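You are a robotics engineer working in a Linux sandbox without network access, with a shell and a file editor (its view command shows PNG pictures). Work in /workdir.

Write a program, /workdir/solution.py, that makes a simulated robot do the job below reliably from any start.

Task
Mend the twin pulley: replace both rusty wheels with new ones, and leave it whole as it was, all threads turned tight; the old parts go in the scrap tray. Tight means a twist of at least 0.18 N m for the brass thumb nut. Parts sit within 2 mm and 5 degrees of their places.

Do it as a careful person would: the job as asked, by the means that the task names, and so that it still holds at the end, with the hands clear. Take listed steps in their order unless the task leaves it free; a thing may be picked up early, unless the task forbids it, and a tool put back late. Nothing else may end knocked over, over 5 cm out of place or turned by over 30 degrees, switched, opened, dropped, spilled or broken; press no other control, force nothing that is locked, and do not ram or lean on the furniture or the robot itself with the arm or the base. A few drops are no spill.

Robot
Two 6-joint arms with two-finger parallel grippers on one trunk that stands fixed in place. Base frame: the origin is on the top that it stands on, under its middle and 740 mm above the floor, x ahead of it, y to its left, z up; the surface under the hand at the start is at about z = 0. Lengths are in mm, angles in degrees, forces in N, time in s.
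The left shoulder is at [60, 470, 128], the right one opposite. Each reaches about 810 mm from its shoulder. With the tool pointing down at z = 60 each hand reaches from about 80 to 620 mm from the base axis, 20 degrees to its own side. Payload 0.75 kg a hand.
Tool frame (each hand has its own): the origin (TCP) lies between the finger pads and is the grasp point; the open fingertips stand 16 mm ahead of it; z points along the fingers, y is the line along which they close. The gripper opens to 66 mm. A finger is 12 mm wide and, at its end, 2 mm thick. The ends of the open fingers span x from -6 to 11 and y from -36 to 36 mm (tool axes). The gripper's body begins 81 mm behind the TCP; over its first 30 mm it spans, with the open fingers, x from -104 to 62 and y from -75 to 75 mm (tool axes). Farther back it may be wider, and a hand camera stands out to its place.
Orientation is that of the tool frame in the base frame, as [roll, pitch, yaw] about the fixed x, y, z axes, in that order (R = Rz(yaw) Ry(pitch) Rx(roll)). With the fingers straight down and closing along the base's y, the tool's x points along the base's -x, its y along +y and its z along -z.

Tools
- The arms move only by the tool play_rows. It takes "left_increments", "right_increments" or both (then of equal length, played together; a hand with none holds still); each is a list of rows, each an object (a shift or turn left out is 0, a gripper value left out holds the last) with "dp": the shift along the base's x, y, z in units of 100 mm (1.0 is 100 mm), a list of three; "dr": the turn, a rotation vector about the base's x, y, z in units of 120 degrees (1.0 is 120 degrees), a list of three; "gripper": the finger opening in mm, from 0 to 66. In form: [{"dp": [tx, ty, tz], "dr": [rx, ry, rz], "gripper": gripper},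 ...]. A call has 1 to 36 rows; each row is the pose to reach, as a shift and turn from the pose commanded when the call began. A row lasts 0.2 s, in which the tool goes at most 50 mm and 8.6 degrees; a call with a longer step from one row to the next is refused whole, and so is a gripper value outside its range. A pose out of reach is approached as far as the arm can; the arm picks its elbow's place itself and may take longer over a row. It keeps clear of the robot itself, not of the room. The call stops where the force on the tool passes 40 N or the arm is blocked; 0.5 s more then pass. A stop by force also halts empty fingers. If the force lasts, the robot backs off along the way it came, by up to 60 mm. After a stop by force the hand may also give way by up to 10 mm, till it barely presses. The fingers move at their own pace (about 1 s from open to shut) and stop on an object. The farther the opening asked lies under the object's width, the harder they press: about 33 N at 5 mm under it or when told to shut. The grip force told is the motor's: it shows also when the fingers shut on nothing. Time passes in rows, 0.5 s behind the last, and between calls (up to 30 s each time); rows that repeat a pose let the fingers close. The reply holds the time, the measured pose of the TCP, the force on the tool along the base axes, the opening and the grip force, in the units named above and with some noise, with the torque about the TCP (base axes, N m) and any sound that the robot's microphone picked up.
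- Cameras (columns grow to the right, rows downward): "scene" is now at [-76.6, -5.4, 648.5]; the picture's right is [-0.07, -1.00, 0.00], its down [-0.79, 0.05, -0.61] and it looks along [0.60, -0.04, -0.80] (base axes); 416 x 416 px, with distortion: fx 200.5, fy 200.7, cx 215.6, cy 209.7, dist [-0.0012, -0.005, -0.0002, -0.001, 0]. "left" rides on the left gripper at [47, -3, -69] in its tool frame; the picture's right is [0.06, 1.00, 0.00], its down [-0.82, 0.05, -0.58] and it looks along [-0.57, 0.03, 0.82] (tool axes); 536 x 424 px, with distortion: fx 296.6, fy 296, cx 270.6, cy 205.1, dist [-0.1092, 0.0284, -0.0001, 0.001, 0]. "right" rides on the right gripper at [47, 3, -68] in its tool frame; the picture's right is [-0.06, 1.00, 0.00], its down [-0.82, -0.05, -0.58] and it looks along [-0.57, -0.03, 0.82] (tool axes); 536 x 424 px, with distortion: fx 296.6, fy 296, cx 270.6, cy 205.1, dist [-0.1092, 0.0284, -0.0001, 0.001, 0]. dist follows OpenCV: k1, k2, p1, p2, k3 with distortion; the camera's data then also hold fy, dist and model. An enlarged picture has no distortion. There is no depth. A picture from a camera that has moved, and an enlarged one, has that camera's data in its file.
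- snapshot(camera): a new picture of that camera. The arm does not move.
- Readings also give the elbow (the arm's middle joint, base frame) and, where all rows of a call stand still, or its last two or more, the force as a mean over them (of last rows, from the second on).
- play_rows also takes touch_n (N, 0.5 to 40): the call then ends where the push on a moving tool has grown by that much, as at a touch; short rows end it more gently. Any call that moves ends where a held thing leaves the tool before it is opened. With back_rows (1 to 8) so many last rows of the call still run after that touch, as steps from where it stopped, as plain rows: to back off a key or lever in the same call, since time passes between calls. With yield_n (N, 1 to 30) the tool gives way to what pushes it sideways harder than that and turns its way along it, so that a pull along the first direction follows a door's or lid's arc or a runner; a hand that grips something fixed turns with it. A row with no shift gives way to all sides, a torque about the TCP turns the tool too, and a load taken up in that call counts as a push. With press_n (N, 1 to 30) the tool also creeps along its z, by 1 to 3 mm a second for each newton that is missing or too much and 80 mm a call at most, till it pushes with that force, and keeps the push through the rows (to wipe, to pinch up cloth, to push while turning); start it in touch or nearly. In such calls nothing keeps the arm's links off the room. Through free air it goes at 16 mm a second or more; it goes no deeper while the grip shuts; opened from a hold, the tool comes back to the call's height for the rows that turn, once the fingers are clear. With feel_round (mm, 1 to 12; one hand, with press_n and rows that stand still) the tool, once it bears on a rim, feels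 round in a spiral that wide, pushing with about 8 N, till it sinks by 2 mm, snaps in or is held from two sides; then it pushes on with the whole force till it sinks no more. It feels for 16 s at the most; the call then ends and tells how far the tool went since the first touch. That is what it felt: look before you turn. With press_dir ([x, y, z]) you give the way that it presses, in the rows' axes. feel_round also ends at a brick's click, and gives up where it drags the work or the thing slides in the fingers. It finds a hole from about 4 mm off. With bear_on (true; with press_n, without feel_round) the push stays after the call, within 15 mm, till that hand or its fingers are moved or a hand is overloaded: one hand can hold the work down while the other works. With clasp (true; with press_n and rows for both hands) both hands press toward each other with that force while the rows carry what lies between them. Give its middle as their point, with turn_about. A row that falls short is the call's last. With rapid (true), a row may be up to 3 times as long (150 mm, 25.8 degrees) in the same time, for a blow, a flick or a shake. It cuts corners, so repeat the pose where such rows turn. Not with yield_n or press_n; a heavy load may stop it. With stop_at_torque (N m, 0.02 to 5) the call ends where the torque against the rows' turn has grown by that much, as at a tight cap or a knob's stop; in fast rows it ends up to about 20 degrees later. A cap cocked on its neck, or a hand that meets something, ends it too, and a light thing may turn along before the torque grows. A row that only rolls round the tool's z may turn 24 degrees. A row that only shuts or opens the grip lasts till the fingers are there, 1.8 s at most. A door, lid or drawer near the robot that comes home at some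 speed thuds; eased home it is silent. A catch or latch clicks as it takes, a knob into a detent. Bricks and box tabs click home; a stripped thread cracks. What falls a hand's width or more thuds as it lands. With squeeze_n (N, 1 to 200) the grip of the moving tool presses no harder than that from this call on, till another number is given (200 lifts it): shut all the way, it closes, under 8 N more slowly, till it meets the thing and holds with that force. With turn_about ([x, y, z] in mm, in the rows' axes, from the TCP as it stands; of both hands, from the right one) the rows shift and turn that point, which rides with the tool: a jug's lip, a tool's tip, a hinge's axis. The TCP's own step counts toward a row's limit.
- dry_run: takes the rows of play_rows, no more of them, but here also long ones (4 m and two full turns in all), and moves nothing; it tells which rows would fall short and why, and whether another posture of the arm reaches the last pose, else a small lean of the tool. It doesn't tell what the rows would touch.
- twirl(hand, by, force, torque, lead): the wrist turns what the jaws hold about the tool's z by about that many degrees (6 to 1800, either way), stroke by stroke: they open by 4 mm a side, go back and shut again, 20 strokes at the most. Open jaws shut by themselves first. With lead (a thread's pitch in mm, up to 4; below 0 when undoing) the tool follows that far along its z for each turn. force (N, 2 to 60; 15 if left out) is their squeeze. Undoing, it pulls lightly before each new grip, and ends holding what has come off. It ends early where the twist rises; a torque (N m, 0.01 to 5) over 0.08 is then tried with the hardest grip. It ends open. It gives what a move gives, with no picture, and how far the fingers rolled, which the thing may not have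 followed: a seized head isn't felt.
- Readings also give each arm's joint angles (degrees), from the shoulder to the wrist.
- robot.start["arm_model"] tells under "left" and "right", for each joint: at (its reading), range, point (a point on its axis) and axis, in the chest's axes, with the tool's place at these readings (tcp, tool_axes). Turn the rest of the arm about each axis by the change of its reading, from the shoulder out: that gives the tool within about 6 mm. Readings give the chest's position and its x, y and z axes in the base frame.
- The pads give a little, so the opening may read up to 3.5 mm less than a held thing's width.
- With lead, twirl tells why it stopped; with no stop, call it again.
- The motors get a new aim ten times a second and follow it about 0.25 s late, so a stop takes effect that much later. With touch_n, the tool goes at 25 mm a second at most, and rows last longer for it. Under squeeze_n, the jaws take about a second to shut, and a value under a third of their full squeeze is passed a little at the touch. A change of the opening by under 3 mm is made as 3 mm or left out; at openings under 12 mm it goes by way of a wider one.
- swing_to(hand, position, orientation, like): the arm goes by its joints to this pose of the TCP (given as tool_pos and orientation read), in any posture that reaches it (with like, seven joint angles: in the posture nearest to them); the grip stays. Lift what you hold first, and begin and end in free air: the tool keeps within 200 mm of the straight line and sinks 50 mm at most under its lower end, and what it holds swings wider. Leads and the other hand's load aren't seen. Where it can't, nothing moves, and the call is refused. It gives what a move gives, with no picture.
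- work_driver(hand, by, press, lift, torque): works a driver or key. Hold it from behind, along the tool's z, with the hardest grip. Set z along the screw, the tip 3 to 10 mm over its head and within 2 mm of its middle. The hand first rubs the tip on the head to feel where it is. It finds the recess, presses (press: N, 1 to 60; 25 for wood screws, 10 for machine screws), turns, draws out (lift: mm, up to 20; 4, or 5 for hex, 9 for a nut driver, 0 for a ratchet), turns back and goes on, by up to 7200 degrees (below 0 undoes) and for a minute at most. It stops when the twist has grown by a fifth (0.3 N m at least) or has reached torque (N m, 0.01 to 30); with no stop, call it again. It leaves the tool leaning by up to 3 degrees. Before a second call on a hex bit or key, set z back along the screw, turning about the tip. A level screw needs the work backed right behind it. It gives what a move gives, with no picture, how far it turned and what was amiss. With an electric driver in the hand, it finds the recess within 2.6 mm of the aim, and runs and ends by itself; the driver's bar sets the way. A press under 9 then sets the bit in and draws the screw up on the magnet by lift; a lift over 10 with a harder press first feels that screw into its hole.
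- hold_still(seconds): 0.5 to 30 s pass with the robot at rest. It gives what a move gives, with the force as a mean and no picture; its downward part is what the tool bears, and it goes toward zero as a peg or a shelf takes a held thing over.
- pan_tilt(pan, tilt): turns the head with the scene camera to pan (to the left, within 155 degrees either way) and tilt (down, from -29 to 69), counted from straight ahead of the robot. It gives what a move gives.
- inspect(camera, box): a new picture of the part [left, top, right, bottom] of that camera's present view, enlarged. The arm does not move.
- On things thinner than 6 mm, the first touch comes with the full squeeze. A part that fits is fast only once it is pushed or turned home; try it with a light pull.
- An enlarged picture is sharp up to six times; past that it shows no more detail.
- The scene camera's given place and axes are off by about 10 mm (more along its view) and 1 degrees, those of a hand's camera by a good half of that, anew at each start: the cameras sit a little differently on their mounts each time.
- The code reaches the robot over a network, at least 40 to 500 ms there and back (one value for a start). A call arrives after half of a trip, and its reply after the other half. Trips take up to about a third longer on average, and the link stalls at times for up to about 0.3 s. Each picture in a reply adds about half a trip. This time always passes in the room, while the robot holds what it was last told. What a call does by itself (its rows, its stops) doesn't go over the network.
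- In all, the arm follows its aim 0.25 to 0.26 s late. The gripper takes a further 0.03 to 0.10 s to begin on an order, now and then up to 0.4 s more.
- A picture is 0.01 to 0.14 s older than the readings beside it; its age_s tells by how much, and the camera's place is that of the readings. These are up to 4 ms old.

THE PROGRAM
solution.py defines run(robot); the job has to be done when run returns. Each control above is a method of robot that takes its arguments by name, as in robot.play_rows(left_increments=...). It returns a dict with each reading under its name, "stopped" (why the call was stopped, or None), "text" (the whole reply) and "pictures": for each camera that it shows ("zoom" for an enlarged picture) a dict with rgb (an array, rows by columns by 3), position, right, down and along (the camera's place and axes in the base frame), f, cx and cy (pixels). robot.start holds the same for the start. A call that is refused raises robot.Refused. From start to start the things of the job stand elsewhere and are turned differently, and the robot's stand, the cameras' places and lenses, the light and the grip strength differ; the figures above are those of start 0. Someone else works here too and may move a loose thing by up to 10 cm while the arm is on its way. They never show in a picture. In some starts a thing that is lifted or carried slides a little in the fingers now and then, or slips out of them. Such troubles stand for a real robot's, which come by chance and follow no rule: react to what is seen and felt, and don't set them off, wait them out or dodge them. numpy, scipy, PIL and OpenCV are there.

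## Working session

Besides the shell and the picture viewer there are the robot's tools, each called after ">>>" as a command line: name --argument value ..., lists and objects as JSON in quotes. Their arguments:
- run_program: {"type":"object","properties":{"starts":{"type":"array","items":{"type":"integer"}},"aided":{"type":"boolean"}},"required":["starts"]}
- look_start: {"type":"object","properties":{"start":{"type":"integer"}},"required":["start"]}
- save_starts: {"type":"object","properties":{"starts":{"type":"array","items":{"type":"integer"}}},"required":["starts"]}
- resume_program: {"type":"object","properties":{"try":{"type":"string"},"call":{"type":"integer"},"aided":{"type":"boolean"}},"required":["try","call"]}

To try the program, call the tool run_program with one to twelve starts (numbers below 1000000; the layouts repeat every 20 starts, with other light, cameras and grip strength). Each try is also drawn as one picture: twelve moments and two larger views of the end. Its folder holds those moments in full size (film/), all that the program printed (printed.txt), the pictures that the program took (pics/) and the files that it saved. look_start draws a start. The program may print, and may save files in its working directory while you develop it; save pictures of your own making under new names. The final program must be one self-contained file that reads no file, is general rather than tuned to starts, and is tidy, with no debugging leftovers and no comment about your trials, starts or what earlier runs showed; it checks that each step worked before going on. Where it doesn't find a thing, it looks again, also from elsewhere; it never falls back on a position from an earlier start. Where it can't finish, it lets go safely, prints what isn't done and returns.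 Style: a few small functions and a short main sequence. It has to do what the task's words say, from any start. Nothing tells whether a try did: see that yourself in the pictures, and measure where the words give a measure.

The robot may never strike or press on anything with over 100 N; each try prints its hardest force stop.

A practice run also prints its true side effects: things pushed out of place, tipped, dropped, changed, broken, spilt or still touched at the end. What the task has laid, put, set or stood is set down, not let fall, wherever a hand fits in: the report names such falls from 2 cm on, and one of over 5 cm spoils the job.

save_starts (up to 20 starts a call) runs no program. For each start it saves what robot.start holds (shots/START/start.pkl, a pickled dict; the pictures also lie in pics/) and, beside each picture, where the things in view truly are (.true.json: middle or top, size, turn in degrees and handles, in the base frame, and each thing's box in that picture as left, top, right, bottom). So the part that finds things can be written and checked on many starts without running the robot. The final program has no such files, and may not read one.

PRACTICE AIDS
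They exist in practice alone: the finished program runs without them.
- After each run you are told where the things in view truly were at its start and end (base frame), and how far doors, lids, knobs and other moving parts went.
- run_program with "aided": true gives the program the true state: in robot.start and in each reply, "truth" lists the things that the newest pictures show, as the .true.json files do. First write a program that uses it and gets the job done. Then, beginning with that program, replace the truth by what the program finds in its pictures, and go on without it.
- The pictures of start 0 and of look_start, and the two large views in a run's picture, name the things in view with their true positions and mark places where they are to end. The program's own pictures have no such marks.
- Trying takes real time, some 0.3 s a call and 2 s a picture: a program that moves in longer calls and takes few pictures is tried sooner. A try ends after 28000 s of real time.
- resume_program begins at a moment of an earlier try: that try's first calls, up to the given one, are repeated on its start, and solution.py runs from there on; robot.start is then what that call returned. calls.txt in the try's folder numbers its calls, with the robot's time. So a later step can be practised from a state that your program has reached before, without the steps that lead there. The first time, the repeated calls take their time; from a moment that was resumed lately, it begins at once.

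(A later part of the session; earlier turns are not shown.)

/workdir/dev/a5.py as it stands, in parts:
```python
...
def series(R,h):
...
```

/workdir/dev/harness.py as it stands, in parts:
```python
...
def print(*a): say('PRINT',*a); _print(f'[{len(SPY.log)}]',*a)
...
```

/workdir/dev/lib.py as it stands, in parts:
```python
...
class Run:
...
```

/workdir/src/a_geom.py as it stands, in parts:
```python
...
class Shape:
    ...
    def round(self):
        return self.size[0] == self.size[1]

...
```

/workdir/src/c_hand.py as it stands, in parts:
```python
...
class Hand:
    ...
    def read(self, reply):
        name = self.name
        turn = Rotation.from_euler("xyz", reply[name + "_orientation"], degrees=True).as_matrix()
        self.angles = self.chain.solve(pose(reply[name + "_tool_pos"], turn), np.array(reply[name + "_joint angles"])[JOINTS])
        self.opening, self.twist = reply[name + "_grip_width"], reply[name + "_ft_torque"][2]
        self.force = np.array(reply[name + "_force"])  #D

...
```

View /workdir/dev/m.png

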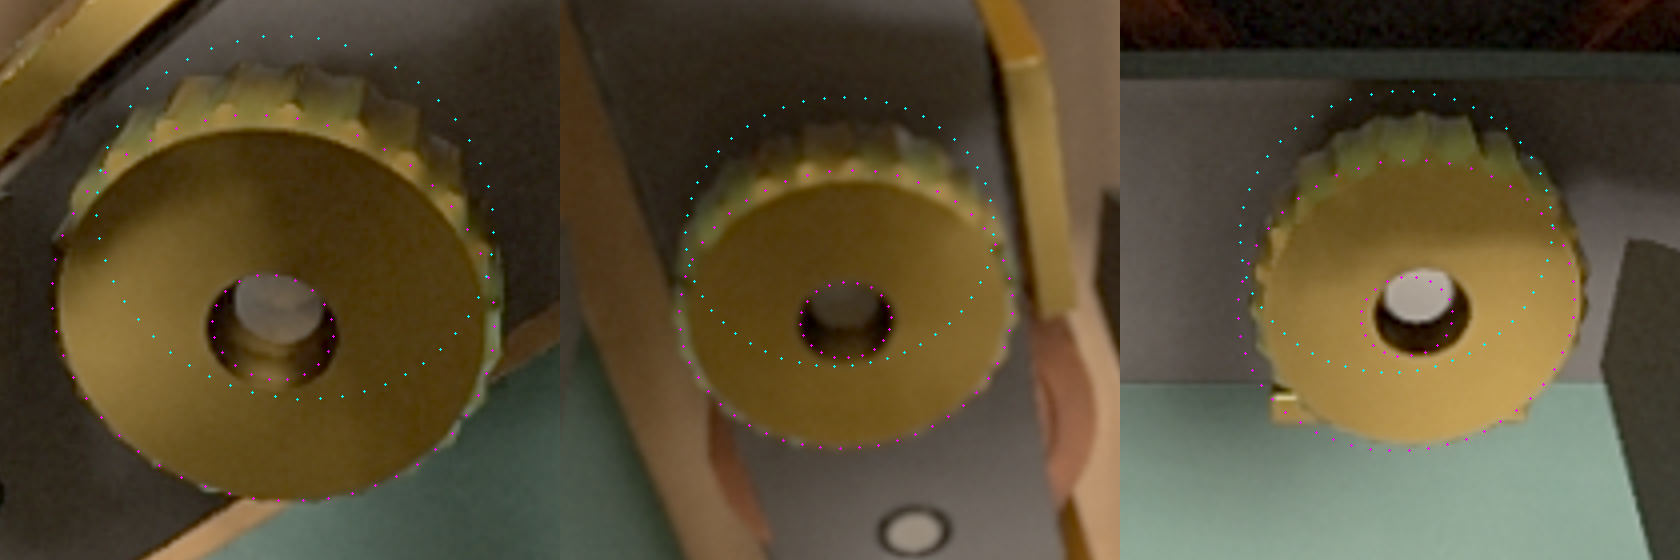

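```bash
cd /workdir && cat > dev/a6.py <<'EOF'
import sys
__name__='x'; exec(open('/workdir/dev/a5.py').read())
np.set_printoptions(precision=1)
R=Run(sys.argv[1])
for s in series(R,sys.argv[2]):
    if int(sys.argv[3])<=s[1]<=int(sys.argv[4]) and s[9]>1: print(s[1],'lag',s[2],'moved',s[3].round().astype(int),'r',int(s[5]),'z',int(s[6]),'F',int(s[7]),'n',s[9])
EOF
python3 dev/a6.py 012_start101 right 0 200 | sed 's/  */ /g'; echo; python3 dev/a6.py 012_start101 left 70 180 | sed 's/  */ /g'
```

```text
2 lag [-0. 0.7 -1.2 0.1 0.7 -0. ] moved [ 0 0 -1 0 1 0] r 415 z 267 F 2 n 2
4 lag [ 0.2 -0.2 1. -0.8 -0.6 0.2] moved [-41 -38 40 1 -3 -41] r 221 z 276 F 1 n 11
102 lag [ 0.7 0.2 -0.7 -1.2 -0.6 0.3] moved [ 53 54 -34 -1 -19 -37] r 487 z 105 F 2 n 16
104 lag [ 0.6 0.3 -0.8 -1.3 -1.1 0.3] moved [ 0 4 -2 -1 -3 -1] r 505 z 77 F 2 n 3
106 lag [ 0.2 0.6 0.4 -1.2 -1.4 0.9] moved [ 0 1 3 0 -4 0] r 506 z 56 F 10 n 4
113 lag [ 0.2 -1.4 -0.6 -1.4 -0.8 0.6] moved [ 0 -2 -6 0 9 0] r 509 z 103 F 2 n 11
114 lag [ 0.4 -0.3 -0.2 -1.4 -0.3 1.5] moved [ -9 -23 33 -1 -11 21] r 396 z 117 F 1 n 6
116 lag [ 0.4 0.8 -0.1 -1.1 -0.5 1.3] moved [ 0 5 11 1 -18 1] r 394 z 36 F 1 n 6
117 lag [ 0.1 1.9 -0.5 -1.6 -1. 1.2] moved [ 0 2 1 0 -3 0] r 390 z 16 F 14 n 6
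119 lag [ 0.3 -0.3 -0.9 -1.3 -0.7 1.2] moved [ 0 -9 -8 0 17 0] r 388 z 110 F 1 n 5
120 lag [ 0.4 -0. 0.1 -0.8 -0.7 1. ] moved [-42 -31 1 0 32 20] r 235 z 275 F 1 n 12
179 lag [ 1. 1.3 0.1 -1. -1. 1.1] moved [ 20 13 20 0 -32 -11] r 280 z 112 F 0 n 8
181 lag [ 0.9 1.6 -0.1 -1.5 -0.9 1.7] moved [ 0 9 6 0 -16 0] r 287 z 39 F 0 n 6
183 lag [ 0.7 1.9 -0.1 -1.6 -0.9 1.8] moved [ 0 4 1 0 -4 1] r 287 z 16 F 9 n 4
190 lag [ 0.1 -1. -0.4 -0.1 0.8 0.2] moved [ -2 -13 -19 2 32 -2] r 244 z 269 F 2 n 7
192 lag [-0.5 0.3 0.4 -0.2 -0.1 -0.1] moved [ -7 13 18 0 -31 -4] r 289 z 114 F 0 n 7
194 lag [-0.3 0.3 0.5 -0.1 -0.3 -0. ] moved [ -1 9 6 1 -15 -1] r 298 z 39 F 1 n 6
196 lag [ 0.2 0.9 -0.1 -0.2 0.1 0.4] moved [ 0 3 2 -1 -5 1] r 296 z 16 F 5 n 4

70 lag [-0.7 -2.2 2. 1.1 -3.3 -0.6] moved [0 0 0 0 0 0] r 503 z 77 F 2 n 2
71 lag [-0.6 -2. 1.7 0.9 -3. -0.8] moved [ 0 -1 0 0 0 0] r 502 z 79 F 2 n 2
73 lag [-0.5 -2.6 0. 0.8 -1.7 -0.6] moved [0 0 0 0 0 0] r 502 z 80 F 12 n 2
74 lag [-0.3 -0.9 0.3 1.3 -2.2 -0.6] moved [ 0 -2 0 0 1 320] r 503 z 96 F 2 n 16
75 lag [-0.3 -1.6 0.1 1.3 -1.9 -0.6] moved [ 0 -1 0 0 1 0] r 503 z 103 F 2 n 2
76 lag [-0.3 -1.8 0.3 1.3 -2.1 -0.7] moved [ 0 -1 -1 0 1 0] r 503 z 112 F 1 n 2
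77 lag [ 0.9 -0. 0.2 -1.2 -0.9 0.7] moved [ 3 -32 44 2 -13 -166] r 337 z 121 F 2 n 14
79 lag [ 1.1 1.5 -0.3 -1.2 -0.9 1.8] moved [ 0 9 7 -1 -12 0] r 329 z 37 F 1 n 6
80 lag [ 1. 2.3 -1.1 -1.1 -0.8 1.4] moved [ 0 3 0 0 -3 1] r 334 z 19 F 10 n 6
82 lag [ 0.5 0.2 -1.1 -1.1 -0.4 1.2] moved [ 0 -9 -8 0 17 1] r 332 z 106 F 1 n 5
83 lag [ 0.2 0.4 -0.7 -1.2 -1. 0.3] moved [ -5 27 -39 -1 12 -24] r 480 z 107 F 3 n 7
85 lag [ 0.2 0. 0.7 -1.2 -1.4 0.3] moved [ 0 0 3 1 -4 -1] r 483 z 92 F 1 n 3
87 lag [ 0.5 0.5 0.2 -1.5 -1.2 1. ] moved [ 0 2 4 0 -4 -1] r 478 z 58 F 1 n 5
88 lag [ 1. -0.6 -0.7 -1.5 -1.1 1.6] moved [0 0 0 0 0 0] r 479 z 60 F 0 n 2
89 lag [ 0.9 -1.1 -0.8 -1.5 -1.2 1.4] moved [0 0 0 0 0 1] r 481 z 61 F 0 n 2
90 lag [ 0.4 -1.1 -0.5 -1.6 -1.1 0.8] moved [ 0 -1 0 0 0 0] r 482 z 68 F 1 n 2
91 lag [ 0.3 -0.8 0.2 -1.4 -0.9 0.7] moved [ 0 0 1 0 -1 0] r 481 z 66 F 2 n 2
94 lag [ 0.3 -1.6 -0.8 -1.2 -1. 0.8] moved [ 0 -2 -5 0 8 0] r 481 z 107 F 3 n 9
95 lag [ 0.5 -0.3 0.2 -1. -2.5 1. ] moved [-43 -11 15 0 -4 -43] r 428 z 118 F 3 n 13
97 lag [ 1.1 -0.1 1. -1.5 -2.7 1.4] moved [ 0 6 8 0 -15 1] r 432 z 35 F 1 n 6
98 lag [ 1.1 0.5 1.1 -1.3 -2.9 1.5] moved [ 0 1 2 0 -3 0] r 430 z 17 F 7 n 6
100 lag [ 0.8 -1.3 0.2 -1. -2.4 0.7] moved [ 0 -7 -8 0 16 0] r 433 z 112 F 1 n 5
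101 lag [ 1.3 -0. 0. -1.2 -0.9 2. ] moved [-14 -40 14 1 25 76] r 237 z 275 F 2 n 10
121 lag [ 1.1 0.4 -0.7 -1.4 -1.1 0.6] moved [ 56 48 -26 0 -19 -34] r 467 z 112 F 2 n 16
123 lag [ 0.5 0.6 -0. -1.6 -1.2 0.9] moved [ 0 2 4 0 -5 -1] r 468 z 81 F 0 n 3
125 lag [ 0.4 1. -0.2 -1.6 -1.3 1.5] moved [ 0 2 2 0 -4 0] r 467 z 56 F 6 n 4
130 lag [ 0.4 -1. -0.7 -1.4 -1.1 0.9] moved [ 0 -2 -6 0 9 0] r 472 z 104 F 0 n 11
131 lag [ 0.6 -1.4 1.1 -1.4 -2. 0.7] moved [-16 -3 3 -2 1 -25] r 454 z 113 F 2 n 6
133 lag [ 0.2 0.6 0.5 -1.1 -2.2 0.8] moved [ -2 3 12 5 -18 -4] r 451 z 35 F 1 n 6
134 lag [ 0.4 1.4 0.5 -1.4 -2.7 1.2] moved [ 0 2 1 0 -2 -1] r 450 z 17 F 14 n 6
136 lag [ 0.8 -1.4 -0.2 -1.5 -1.5 1.5] moved [ 0 -6 -8 0 15 1] r 455 z 104 F 2 n 5
137 lag [ 0.6 -0.1 -0.5 -1.3 -0.7 0.9] moved [ 22 20 -36 -3 17 34] r 543 z 113 F 4 n 8
139 lag [ 0.2 0.6 -0.3 -1. -0.7 0.4] moved [ 0 1 7 0 -7 0] r 539 z 70 F 1 n 4
141 lag [ 0.3 0.6 -0.4 -1.3 -0.8 0.4] moved [ 0 2 3 0 -4 0] r 537 z 39 F 1 n 5
142 lag [ 0.9 0.5 -1.4 -1.1 -0.5 0.5] moved [0 0 0 0 0 0] r 537 z 40 F 3 n 2
143 lag [ 0.8 0.2 -0.8 -1.3 -1. 0.8] moved [ 0 0 -2 0 1 0] r 542 z 47 F 3 n 2
144 lag [ 0.4 -0.4 0. -1.5 -1.1 0.3] moved [0 0 0 0 0 0] r 541 z 46 F 2 n 2
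147 lag [ 0.4 -1.8 -0.1 -1.3 -1.3 0.3] moved [ 0 -1 -10 0 12 0] r 542 z 105 F 2 n 13
148 lag [ 0.7 -0.6 1.4 -1. -2.6 0.9] moved [-50 -61 76 0 -17 -50] r 249 z 148 F 1 n 16
150 lag [ 1.3 0.3 0.2 -1.5 -2.4 1.6] moved [23 8 -1 -1 -7 24] r 280 z 115 F 1 n 5
152 lag [ 1.2 1.1 0.5 -1.4 -2.3 2.3] moved [ 0 9 9 0 -17 0] r 276 z 33 F 1 n 6
153 lag [ 0.7 2.7 0.5 -2. -3.4 2.7] moved [ 0 2 1 0 -3 0] r 274 z 20 F 25 n 5
155 lag [ 1.3 -0.4 0.3 -1.1 -2. 1.5] moved [ 0 -10 -9 0 19 0] r 279 z 110 F 1 n 5
157 lag [ 0.9 0.4 -0.3 -1.1 -1.5 1. ] moved [ 22 34 -44 2 10 21] r 465 z 105 F 3 n 9
159 lag [ 1.1 0.7 0.2 -1.8 -1.2 1.5] moved [ 1 3 3 -1 -6 0] r 469 z 66 F 0 n 4
161 lag [ 0.7 0.7 -0.1 -1.7 -1. 1. ] moved [ 0 2 2 0 -4 0] r 467 z 40 F 1 n 4
162 lag [ 0.5 0.4 -0.7 -1.5 -1.1 1. ] moved [ 0 0 -1 0 1 0] r 467 z 40 F 3 n 2
163 lag [ 0.4 -0.7 -0.6 -1.6 -1.2 1.2] moved [ 0 0 -1 0 0 0] r 471 z 43 F 0 n 2
164 lag [ 0.4 -1. 0.1 -1.7 -1.1 1.7] moved [0 0 0 0 0 0] r 470 z 43 F 0 n 2
165 lag [ 0.4 -0.9 0.2 -1.4 -1.4 1.5] moved [0 0 0 0 0 0] r 469 z 45 F 3 n 2
168 lag [ 0.5 -0.9 -1. -1.3 -0.9 1. ] moved [ 0 -4 -6 0 11 0] r 468 z 111 F 3 n 13
169 lag [ 0.9 -0.7 1.4 -1.2 -2.4 1.4] moved [-43 -46 49 0 -3 -44] r 229 z 144 F 2 n 13
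171 lag [ 1.2 0.4 1.2 -0.9 -2.7 1.8] moved [ 6 4 4 1 -8 6] r 235 z 110 F 1 n 3
173 lag [ 1.4 1.1 0.8 -1.4 -3. 2.4] moved [ 0 9 9 1 -18 0] r 233 z 32 F 0 n 5
174 lag [ 1.6 3.1 1. -2.1 -4.8 3. ] moved [ 0 2 1 0 -3 0] r 232 z 20 F 36 n 6
176 lag [ 1.4 0.4 -0.3 -1.3 -2.4 1.8] moved [ 0 -12 -9 1 21 0] r 236 z 107 F 0 n 4
178 lag [ 1.3 0.4 0.5 -1.1 -1.3 1.5] moved [-20 -3 -29 1 32 70] r 244 z 270 F 1 n 8
```

```bash
cd /workdir && ls && cat build.sh && wc -l src/*.py && cat src/a_geom.py src/b_view.py
```

```text
build.sh
dev
pics
runs
shots
solution.py
src
start0
#!/bin/bash
cd /workdir
if [ "$1" = final ]; then cat src/[a-z]_*.py | grep -v '#D$' > solution.py; else cat src/[a-z]_*.py dev/harness.py $1 > solution.py; fi
python3 -c "import ast;ast.parse(open('solution.py').read())" && wc -l solution.py
  161 src/a_geom.py
  153 src/b_view.py
  229 src/c_hand.py
  181 src/d_bench.py
  295 src/e_job.py
 1019 total
"""Mend the twin pulley: take it apart, swap the rusty wheels for new ones and build it up again.

Poses are 4 x 4 matrices in mm and degrees.  The joint readings are only roughly true, so every fine move is
guided by a hand camera: edge models of the fingers, the pulley and the parts are fitted to its pictures.
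"""
from dataclasses import dataclass

import cv2
import numpy as np
from numpy.linalg import inv, norm
from scipy.spatial.transform import Rotation


class Trouble(Exception):
    """A step did not work."""


# ---------------------------------------------------------------- poses

def pose(p=(0, 0, 0), turn=np.eye(3)):
    T = np.eye(4)
    T[:3, :3], T[:3, 3] = turn, p
    return T


def spin(vector):
    return Rotation.from_rotvec(vector, degrees=True).as_matrix()


def rotvec(turn):
    return Rotation.from_matrix(turn).as_rotvec(degrees=True)


def upright(p, yaw=0.0):
    return pose(p, spin([0, 0, yaw]))


def raised(T, dz):
    return pose((0, 0, dz)) @ T


def apply(T, points):
    return np.asarray(points, float) @ T[:3, :3].T + T[:3, 3]


def yaw_of(T):
    return np.degrees(np.arctan2(T[1, 0], T[0, 0]))


def tilt_of(T):
    return np.degrees(np.arccos(np.clip(abs(T[2, 2]), 0, 1)))


def wrapped(angle, period=360):
    return (angle + period / 2) % period - period / 2


def between(A, B, share):
    turn = rotvec(B[:3, :3] @ A[:3, :3].T)
    return pose(A[:3, 3] + share * (B[:3, 3] - A[:3, 3]), spin(share * turn) @ A[:3, :3])


# ---------------------------------------------------------------- shapes

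def line(a, b, count):
    """Samples of a straight edge: rows of point and direction."""
    a, b = np.array(a, float), np.array(b, float)
    share = np.arange(1, count + 1)[:, None] / (count + 1)
    return np.c_[a + share * (b - a), np.tile((b - a) / norm(b - a), (count, 1))]


def ring(radius, z, count, x=0.0, y=0.0):
    angle = (np.arange(count) + 0.5) * 2 * np.pi / count
    c, s = np.cos(angle), np.sin(angle)
    return np.c_[x + radius * c, y + radius * s, z + 0 * c, -s, c, 0 * c]


def outline(box, step, posts=0):
    """The top edges of a box (x0, x1, y0, y1, z0, z1), and its upright edges down to a depth of posts."""
    x0, x1, y0, y1, _, z = box
    corners = np.array([(x0, y0, z), (x1, y0, z), (x1, y1, z), (x0, y1, z)])
    edges = [line(a, b, int(norm(b - a) / step)) for a, b in zip(corners, np.roll(corners, 1, 0))]
    return np.vstack(edges + [line(a, a - (0, 0, posts), int(posts / step)) for a in corners if posts])


@dataclass
class Shape:
    """Edges to look for, and the boxes and upright drums (x, y, radius, z0, z1) that hide edges."""
    edges: np.ndarray
    size: tuple
    boxes: tuple = ()
    drums: tuple = ()

    @property
    def round(self):
        return self.size[0] == self.size[1]

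    def gap(self, place, xy):
        """How far these points of the table lie from the shape's footprint."""
        local = (xy - place[:2, 3]) @ place[:2, :2]
        if self.round:
            return norm(local, axis=-1) - self.size[0] / 2
        outside = abs(local) - np.array(self.size[:2]) / 2
        return norm(outside.clip(0), axis=-1) + outside.max(-1).clip(None, 0)

    def hides(self, eye, points, skin=0.4):
        way = np.where(abs(eye - points) < 1e-9, 1e-9, eye - points)
        hit = np.zeros(len(points), bool)
        for box in self.boxes:
            t0, t1 = (np.array(box[0::2]) + skin - points) / way, (np.array(box[1::2]) - skin - points) / way
            hit |= np.minimum(t0, t1).max(1).clip(0) < np.maximum(t0, t1).min(1).clip(None, 1)
        for x, y, radius, z0, z1 in self.drums:
            off, run = points[:, :2] - (x, y), (way[:, :2] ** 2).sum(1)
            mid = -(off * way[:, :2]).sum(1) / run
            half = np.sqrt((mid ** 2 - ((off ** 2).sum(1) - (radius - skin) ** 2) / run).clip(0))
            t0, t1 = (z0 + skin - points[:, 2]) / way[:, 2], (z1 - skin - points[:, 2]) / way[:, 2]
            hit |= np.maximum(mid - half, np.minimum(t0, t1)).clip(0) < np.minimum(mid + half, np.maximum(t0, t1)).clip(None, 1)
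        return hit


def frame_shape():
    """The pulley's fixed frame: board, base plate, clamps, brass tabs, two pins and the threaded stud."""
    board, base = (-40, 39.7, -114.8, 114.8, 0, 20), (-26, 16.5, -75, 75, 20, 26.2)
    clamps = [(-17.9, -0.2, y, y + 35.7, 26, 29.3) for y in (-104.9, 69.2)]
    tabs = [(18.1, 21.9, y0, y1, 20, 56.6) for y0, y1 in ((-97.9, -65.4), (-13.9, 13.9), (65.4, 97.9))]
    edges = [outline(board, 4), outline(base, 5)] + [outline(b, 2.5) for b in clamps] + [outline(b, 2.5, 22) for b in tabs]
    drums = [(0, -PIN_Y, 4, 26, PIN_TOP), (0, PIN_Y, 4, 26, PIN_TOP), (0, 0, 8, 26, 49), (0, 0, 4, 49, STUD_TOP)]
    return Shape(np.vstack(edges), (80, 230, 57), (board, base, *clamps, *tabs), tuple(drums))


def disc_shape(radius, height, rings):
    edges = [ring(r, z, int(12 + 3 * r)) for r, z in rings]
    return Shape(np.vstack(edges), (2 * radius, 2 * radius, height), drums=((0, 0, radius, 0, height),))


def cover_shape():
    box = (-62, 62, -16.5, 16.5, 0, 8)
    return Shape(np.vstack([outline(box, 2.5)] + [ring(4.2, 8, 20, x) for x in (-PIN_Y, 0, PIN_Y)]), (124, 33, 8), (box,))


def tray_shape():
    rim = [line((-75, y, 28), (75, y, 28), 36) for y in (-60, 60)] + [line((x, -50, 28), (x, 50, 28), 30) for x in (-85, 85)]
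    return Shape(np.vstack(rim), (170, 120, 28))


def finger_corners(opening, side):
    """Outline of one finger as the hand camera sees it, in the tool frame: outer edge, tip, inner edge."""
    corners = np.array([(13.7, 12.6, -9), (8.7, 1.6, 16), (8.7, 0, 16), (-1.1, 0, 15.9), (-17.3, 4.5, -29.1)])
    return (corners + (0, opening / 2 - 0.05, 0)) * (1, side, 1)


def finger_shape(opening):
    both = [finger_corners(opening, side) for side in (-1, 1)]
    return Shape(np.vstack([line(c[i], c[i + 1], n) for c in both for i, n in ((0, 16), (2, 10), (3, 20))]), ())


PIN_Y, PIN_TOP, STUD_TOP, TRAY_FLOOR = 40.0, 57.0, 67.0, 4.0
FRAME, COVER, TRAY = frame_shape(), cover_shape(), tray_shape()
WHEEL = disc_shape(25, 12, [(25, 12), (25, 0), (19, 12), (4.2, 12)])
COLLAR = disc_shape(11, 8, [(11, 8), (11, 0), (4.2, 8)])
NUT = disc_shape(15, 14, [(14.6, 14), (14.8, 0), (4, 14)])

# ---------------------------------------------------------------- pictures

class View:
    """One picture with its camera; T is the camera's pose and blind marks pixels that the fingers cover."""
    PAD = 120

    def __init__(self, picture):
        self.rgb = np.asarray(picture["rgb"], np.float32)
        u, _, v = np.linalg.svd(np.array([picture[k] for k in ("right", "down", "along")], float).T)
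        self.T = pose(picture["position"], u @ v)
        self.f = np.array([picture["f"], picture.get("fy", picture["f"])])
        self.c = np.array([picture["cx"], picture["cy"]])
        self.dist = np.array(picture.get("dist", np.zeros(5)), float)
        self.size = np.array(self.rgb.shape[1::-1])
        self.tone = cv2.GaussianBlur(16 * np.sqrt(self.rgb + 6), (0, 0), 0.8)
        self.blind = np.zeros(self.rgb.shape[:2], np.uint8)
        self.edge_maps = None

    def project(self, points):
        """Pixels of points given in the camera's frame."""
        x, y = np.moveaxis(points[..., :2] / points[..., 2:].clip(1), -1, 0)
        k1, k2, p1, p2 = self.dist[:4]
        r = np.minimum(x * x + y * y, 2.0)
        gain = 1 + k1 * r + k2 * r * r
        return self.c + self.f * np.stack([x * gain + 2 * p1 * x * y + p2 * (r + 2 * x * x),
                                           y * gain + 2 * p2 * x * y + p1 * (r + 2 * y * y)], -1)

    def shows(self, pixels):
        index = pixels.clip(0, self.size - 1).astype(int)
        return (pixels > 3).all(-1) & (pixels < self.size - 4).all(-1) & (self.blind[index[..., 1], index[..., 0]] == 0)

    def trace(self, T, edges):
        """Pixels of the edge samples of a thing whose pose in the camera's frame is T, and their normals."""
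        pixels = self.project(apply(T, edges[:, :3]))
        way = self.project(apply(T, edges[:, :3] + 0.1 * edges[:, 3:])) - pixels
        return pixels, way[:, ::-1] * (-1, 1) / (norm(way, axis=1, keepdims=True) + 1e-12)

    def visible(self, shape, T, blockers):
        """The edge samples in sight; blockers are pairs of shape and pose in the camera's frame."""
        points = apply(T, shape.edges[:, :3])
        keep = self.shows(self.project(points))
        for other, place in [(shape, T), *blockers]:
            back = inv(place)
            keep &= ~other.hides(back[:3, 3], apply(back, points), 0.4 if other is shape else -0.7)
        return shape.edges[keep]

    def cross(self, pixels, normals, reach):
        """Distance along each normal to the likeliest edge, and that edge's contrast."""
        steps = np.arange(-reach - 1, reach + 1.01, 0.5)
        profile = 0
        for aside in range(-2, 3):
            at = (pixels + aside * normals[:, ::-1] * (1, -1))[:, None] + steps[:, None] * normals[:, None]
            profile += cv2.remap(self.tone, at.astype(np.float32), None, cv2.INTER_LINEAR, borderMode=cv2.BORDER_REPLICATE) / 5
        slope, steps = norm(profile[:, 2:] - profile[:, :-2], axis=2), steps[2:-2]
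        before, mid, after = slope[:, :-2], slope[:, 1:-1], slope[:, 2:]
        score = ((mid > before) & (mid >= after)) * np.sqrt(mid) * np.exp(-0.8 * (steps / reach) ** 2)
        best = np.arange(len(pixels)), score.argmax(1)
        fine = 0.25 * (before - after)[best] / np.minimum((before - 2 * mid + after)[best], -1e-6)
        return steps[best[1]] + fine.clip(-0.5, 0.5), mid[best] * (score[best] > 0)

    def fit(self, shape, guess, doubt, blockers=(), start=None):
        """Pose in the camera's frame that lays the shape's edges on the picture's, and the share that then agree.
        doubt tells how far off the guess may be: mm and degrees along and about the shape's own axes."""
        T, prior = guess if start is None else start, np.diag(1 / np.array(doubt, float) ** 2)
        for reach in (10, 6, 4, 3, 2):
            edges = self.visible(shape, T, blockers)
            if len(edges) < 12:
                return guess, 0.0
            pixels, normals = self.trace(T, edges)
            gap, contrast = self.cross(pixels, normals, reach)
            nudged = [self.project(apply(T @ pose(d[:3], spin(d[3:])), edges[:, :3])) for d in 0.01 * np.eye(6)]
            slope = np.stack([((p - pixels) * normals).sum(1) / 0.01 for p in nudged], 1)
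            gone = inv(guess) @ T
            gone, step = np.r_[gone[:3, 3], rotvec(gone[:3, :3])], np.zeros(6)
            for width in (reach / 2, reach / 3, *[reach / 5] * 4):
                weight = (contrast / 10).clip(0, 1) / (1 + ((gap - slope @ step) / width) ** 2) / (reach / 2) ** 2
                step = np.linalg.solve(slope.T * weight @ slope + prior, slope.T * weight @ gap - prior @ gone)
            T = T @ pose(step[:3], spin(step[3:]))
        return T, float(np.mean((abs(gap - slope @ step) < 1) & (contrast > 3)))

    def seek(self, shape, T, span, blockers=()):
        """The shift of up to span pixels at which the shape's edges meet the most contrast, with its score."""
        if self.edge_maps is None:
            gx, gy = cv2.Sobel(self.tone, -1, 1, 0) / 4, cv2.Sobel(self.tone, -1, 0, 1) / 4
            across = [norm(gx * np.cos(a) + gy * np.sin(a), axis=2).astype(np.float32) for a in np.arange(12) * np.pi / 12]
            maps = [np.sqrt((across[k] - across[k - 6] - 1).clip(0, 25)) * (self.blind == 0) for k in range(12)]
            self.edge_maps = [np.pad(cv2.GaussianBlur(m, (0, 0), 1.5), self.PAD) for m in maps]
        pixels, normals = self.trace(T, self.visible(shape, T, blockers))
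        bins = np.round(np.arctan2(normals[:, 1], normals[:, 0]) * 12 / np.pi).astype(int) % 12
        score = np.zeros((2 * span + 1,) * 2, np.float32)
        for (u, v), k in zip(np.round(pixels).astype(int) + self.PAD, bins):
            score += self.edge_maps[k][v - span:v + span + 1, u - span:u + span + 1]
        return np.array(np.unravel_index(score.argmax(), score.shape)[::-1]) - span, score.max() / max(len(pixels), 12)

    def search(self, shape, guess, doubt, span, blockers=(), rolls=(0,), scales=(1,)):
        """Like fit, for a guess that may be off by span pixels and by these turns and changes of distance."""
        fits, starts = [self.fit(shape, guess, doubt, blockers)], []
        if fits[0][1] > 0.85:
            return fits[0]
        for roll in rolls:
            for scale in scales:
                T = pose((scale - 1) * guess[:3, 3]) @ guess @ upright((0, 0, 0), roll)
                shift, score = self.seek(shape, T, span, blockers)
                depth = np.median(apply(T, shape.edges[:, :3])[:, 2])
                starts.append((score, pose((*(shift * depth / self.f), 0)) @ T))
        fits += [self.fit(shape, guess, doubt, blockers, T) for _, T in sorted(starts, key=lambda s: -s[0])[:3]]
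        return max(fits, key=lambda fit: fit[1])


class Plan:
    """Pictures redrawn as a map of the table: rows run along x, columns along y.  The mat is blue-green, so
    all that is warmer in colour stands on it.  The robot's own mast is left out."""
    CELL = 3.0
    GRID = np.stack(np.meshgrid(np.arange(-150, 680, CELL), np.arange(-720, 640, CELL), indexing="ij"), -1)

    def __init__(self, views, level=8.0):
        self.seen, warmth = np.zeros(self.GRID.shape[:2], bool), np.zeros(self.GRID.shape[:2])
        for view in views:
            points = apply(inv(view.T), np.insert(self.GRID, 2, level, axis=-1))
            pixels = view.project(points)
            seen = view.shows(pixels) & (points[..., 2] > 10)
            colour = cv2.remap(cv2.GaussianBlur(view.rgb, (0, 0), 1.0) + 6, pixels.astype(np.float32), None, cv2.INTER_LINEAR)
            warmth[seen] = np.log(colour[seen][:, 0] / colour[seen][:, 1])
            self.seen |= seen
        self.seen &= (self.GRID[..., 0] > 55) | (abs(self.GRID[..., 1]) > 65)
        warmth -= np.percentile(warmth[self.seen], 25)
        self.filled = ((warmth - 0.09) / 0.12).clip(0, 1) * self.seen
        self.red = ((warmth - 0.7) / 0.2).clip(0, 1) * self.seen

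    def match(self, layer, shape, yaw):
        """For each cell, how well the shape's footprint stands out there in the layer: 1 is perfect."""
        rim, skip = 5 + 0.1 * shape.size[1], 0.3 * shape.size[2]
        steps = np.arange(-int(max(shape.size) / 3.5 + 3), int(max(shape.size) / 3.5 + 3) + 1) * self.CELL
        gap = shape.gap(upright((0, 0, 0), yaw), np.stack(np.meshgrid(steps, steps, indexing="ij"), -1))
        means = []
        for kernel, layer in ((gap < -1, layer), ((gap > skip) & (gap < skip + rim), self.filled)):
            kernel = (kernel / kernel.sum()).astype(np.float32)
            total, seen = (cv2.filter2D(a.astype(np.float32), -1, kernel, borderType=cv2.BORDER_CONSTANT) for a in (layer, self.seen))
            means.append(np.where(seen > 0.5, total / seen.clip(0.1), np.nan))
        return np.nan_to_num(means[0] - means[1], nan=-1.0)

    def find(self, shape, red=False, yaw=0.0, bonus=0.0):
        """Likely places of a thing, the best first; yaw tells its two ends apart."""
        layer = self.red if red else self.filled * (1 - 0.7 * self.red)
        yaws = [yaw] if shape.round else yaw + np.arange(-90, 90, 3.0)
        scores = np.array([self.match(layer, shape, a) for a in yaws])
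        best, places = scores.max(0) + bonus, []
        while best.max() > 0.45 and len(places) < 4:
            cell = np.unravel_index(best.argmax(), best.shape)
            places.append(upright((*self.GRID[cell], 0), yaws[scores[:, cell[0], cell[1]].argmax()]))
            best[shape.gap(places[-1], self.GRID) < shape.size[1] / 2 - 6] = 0
        return places
```

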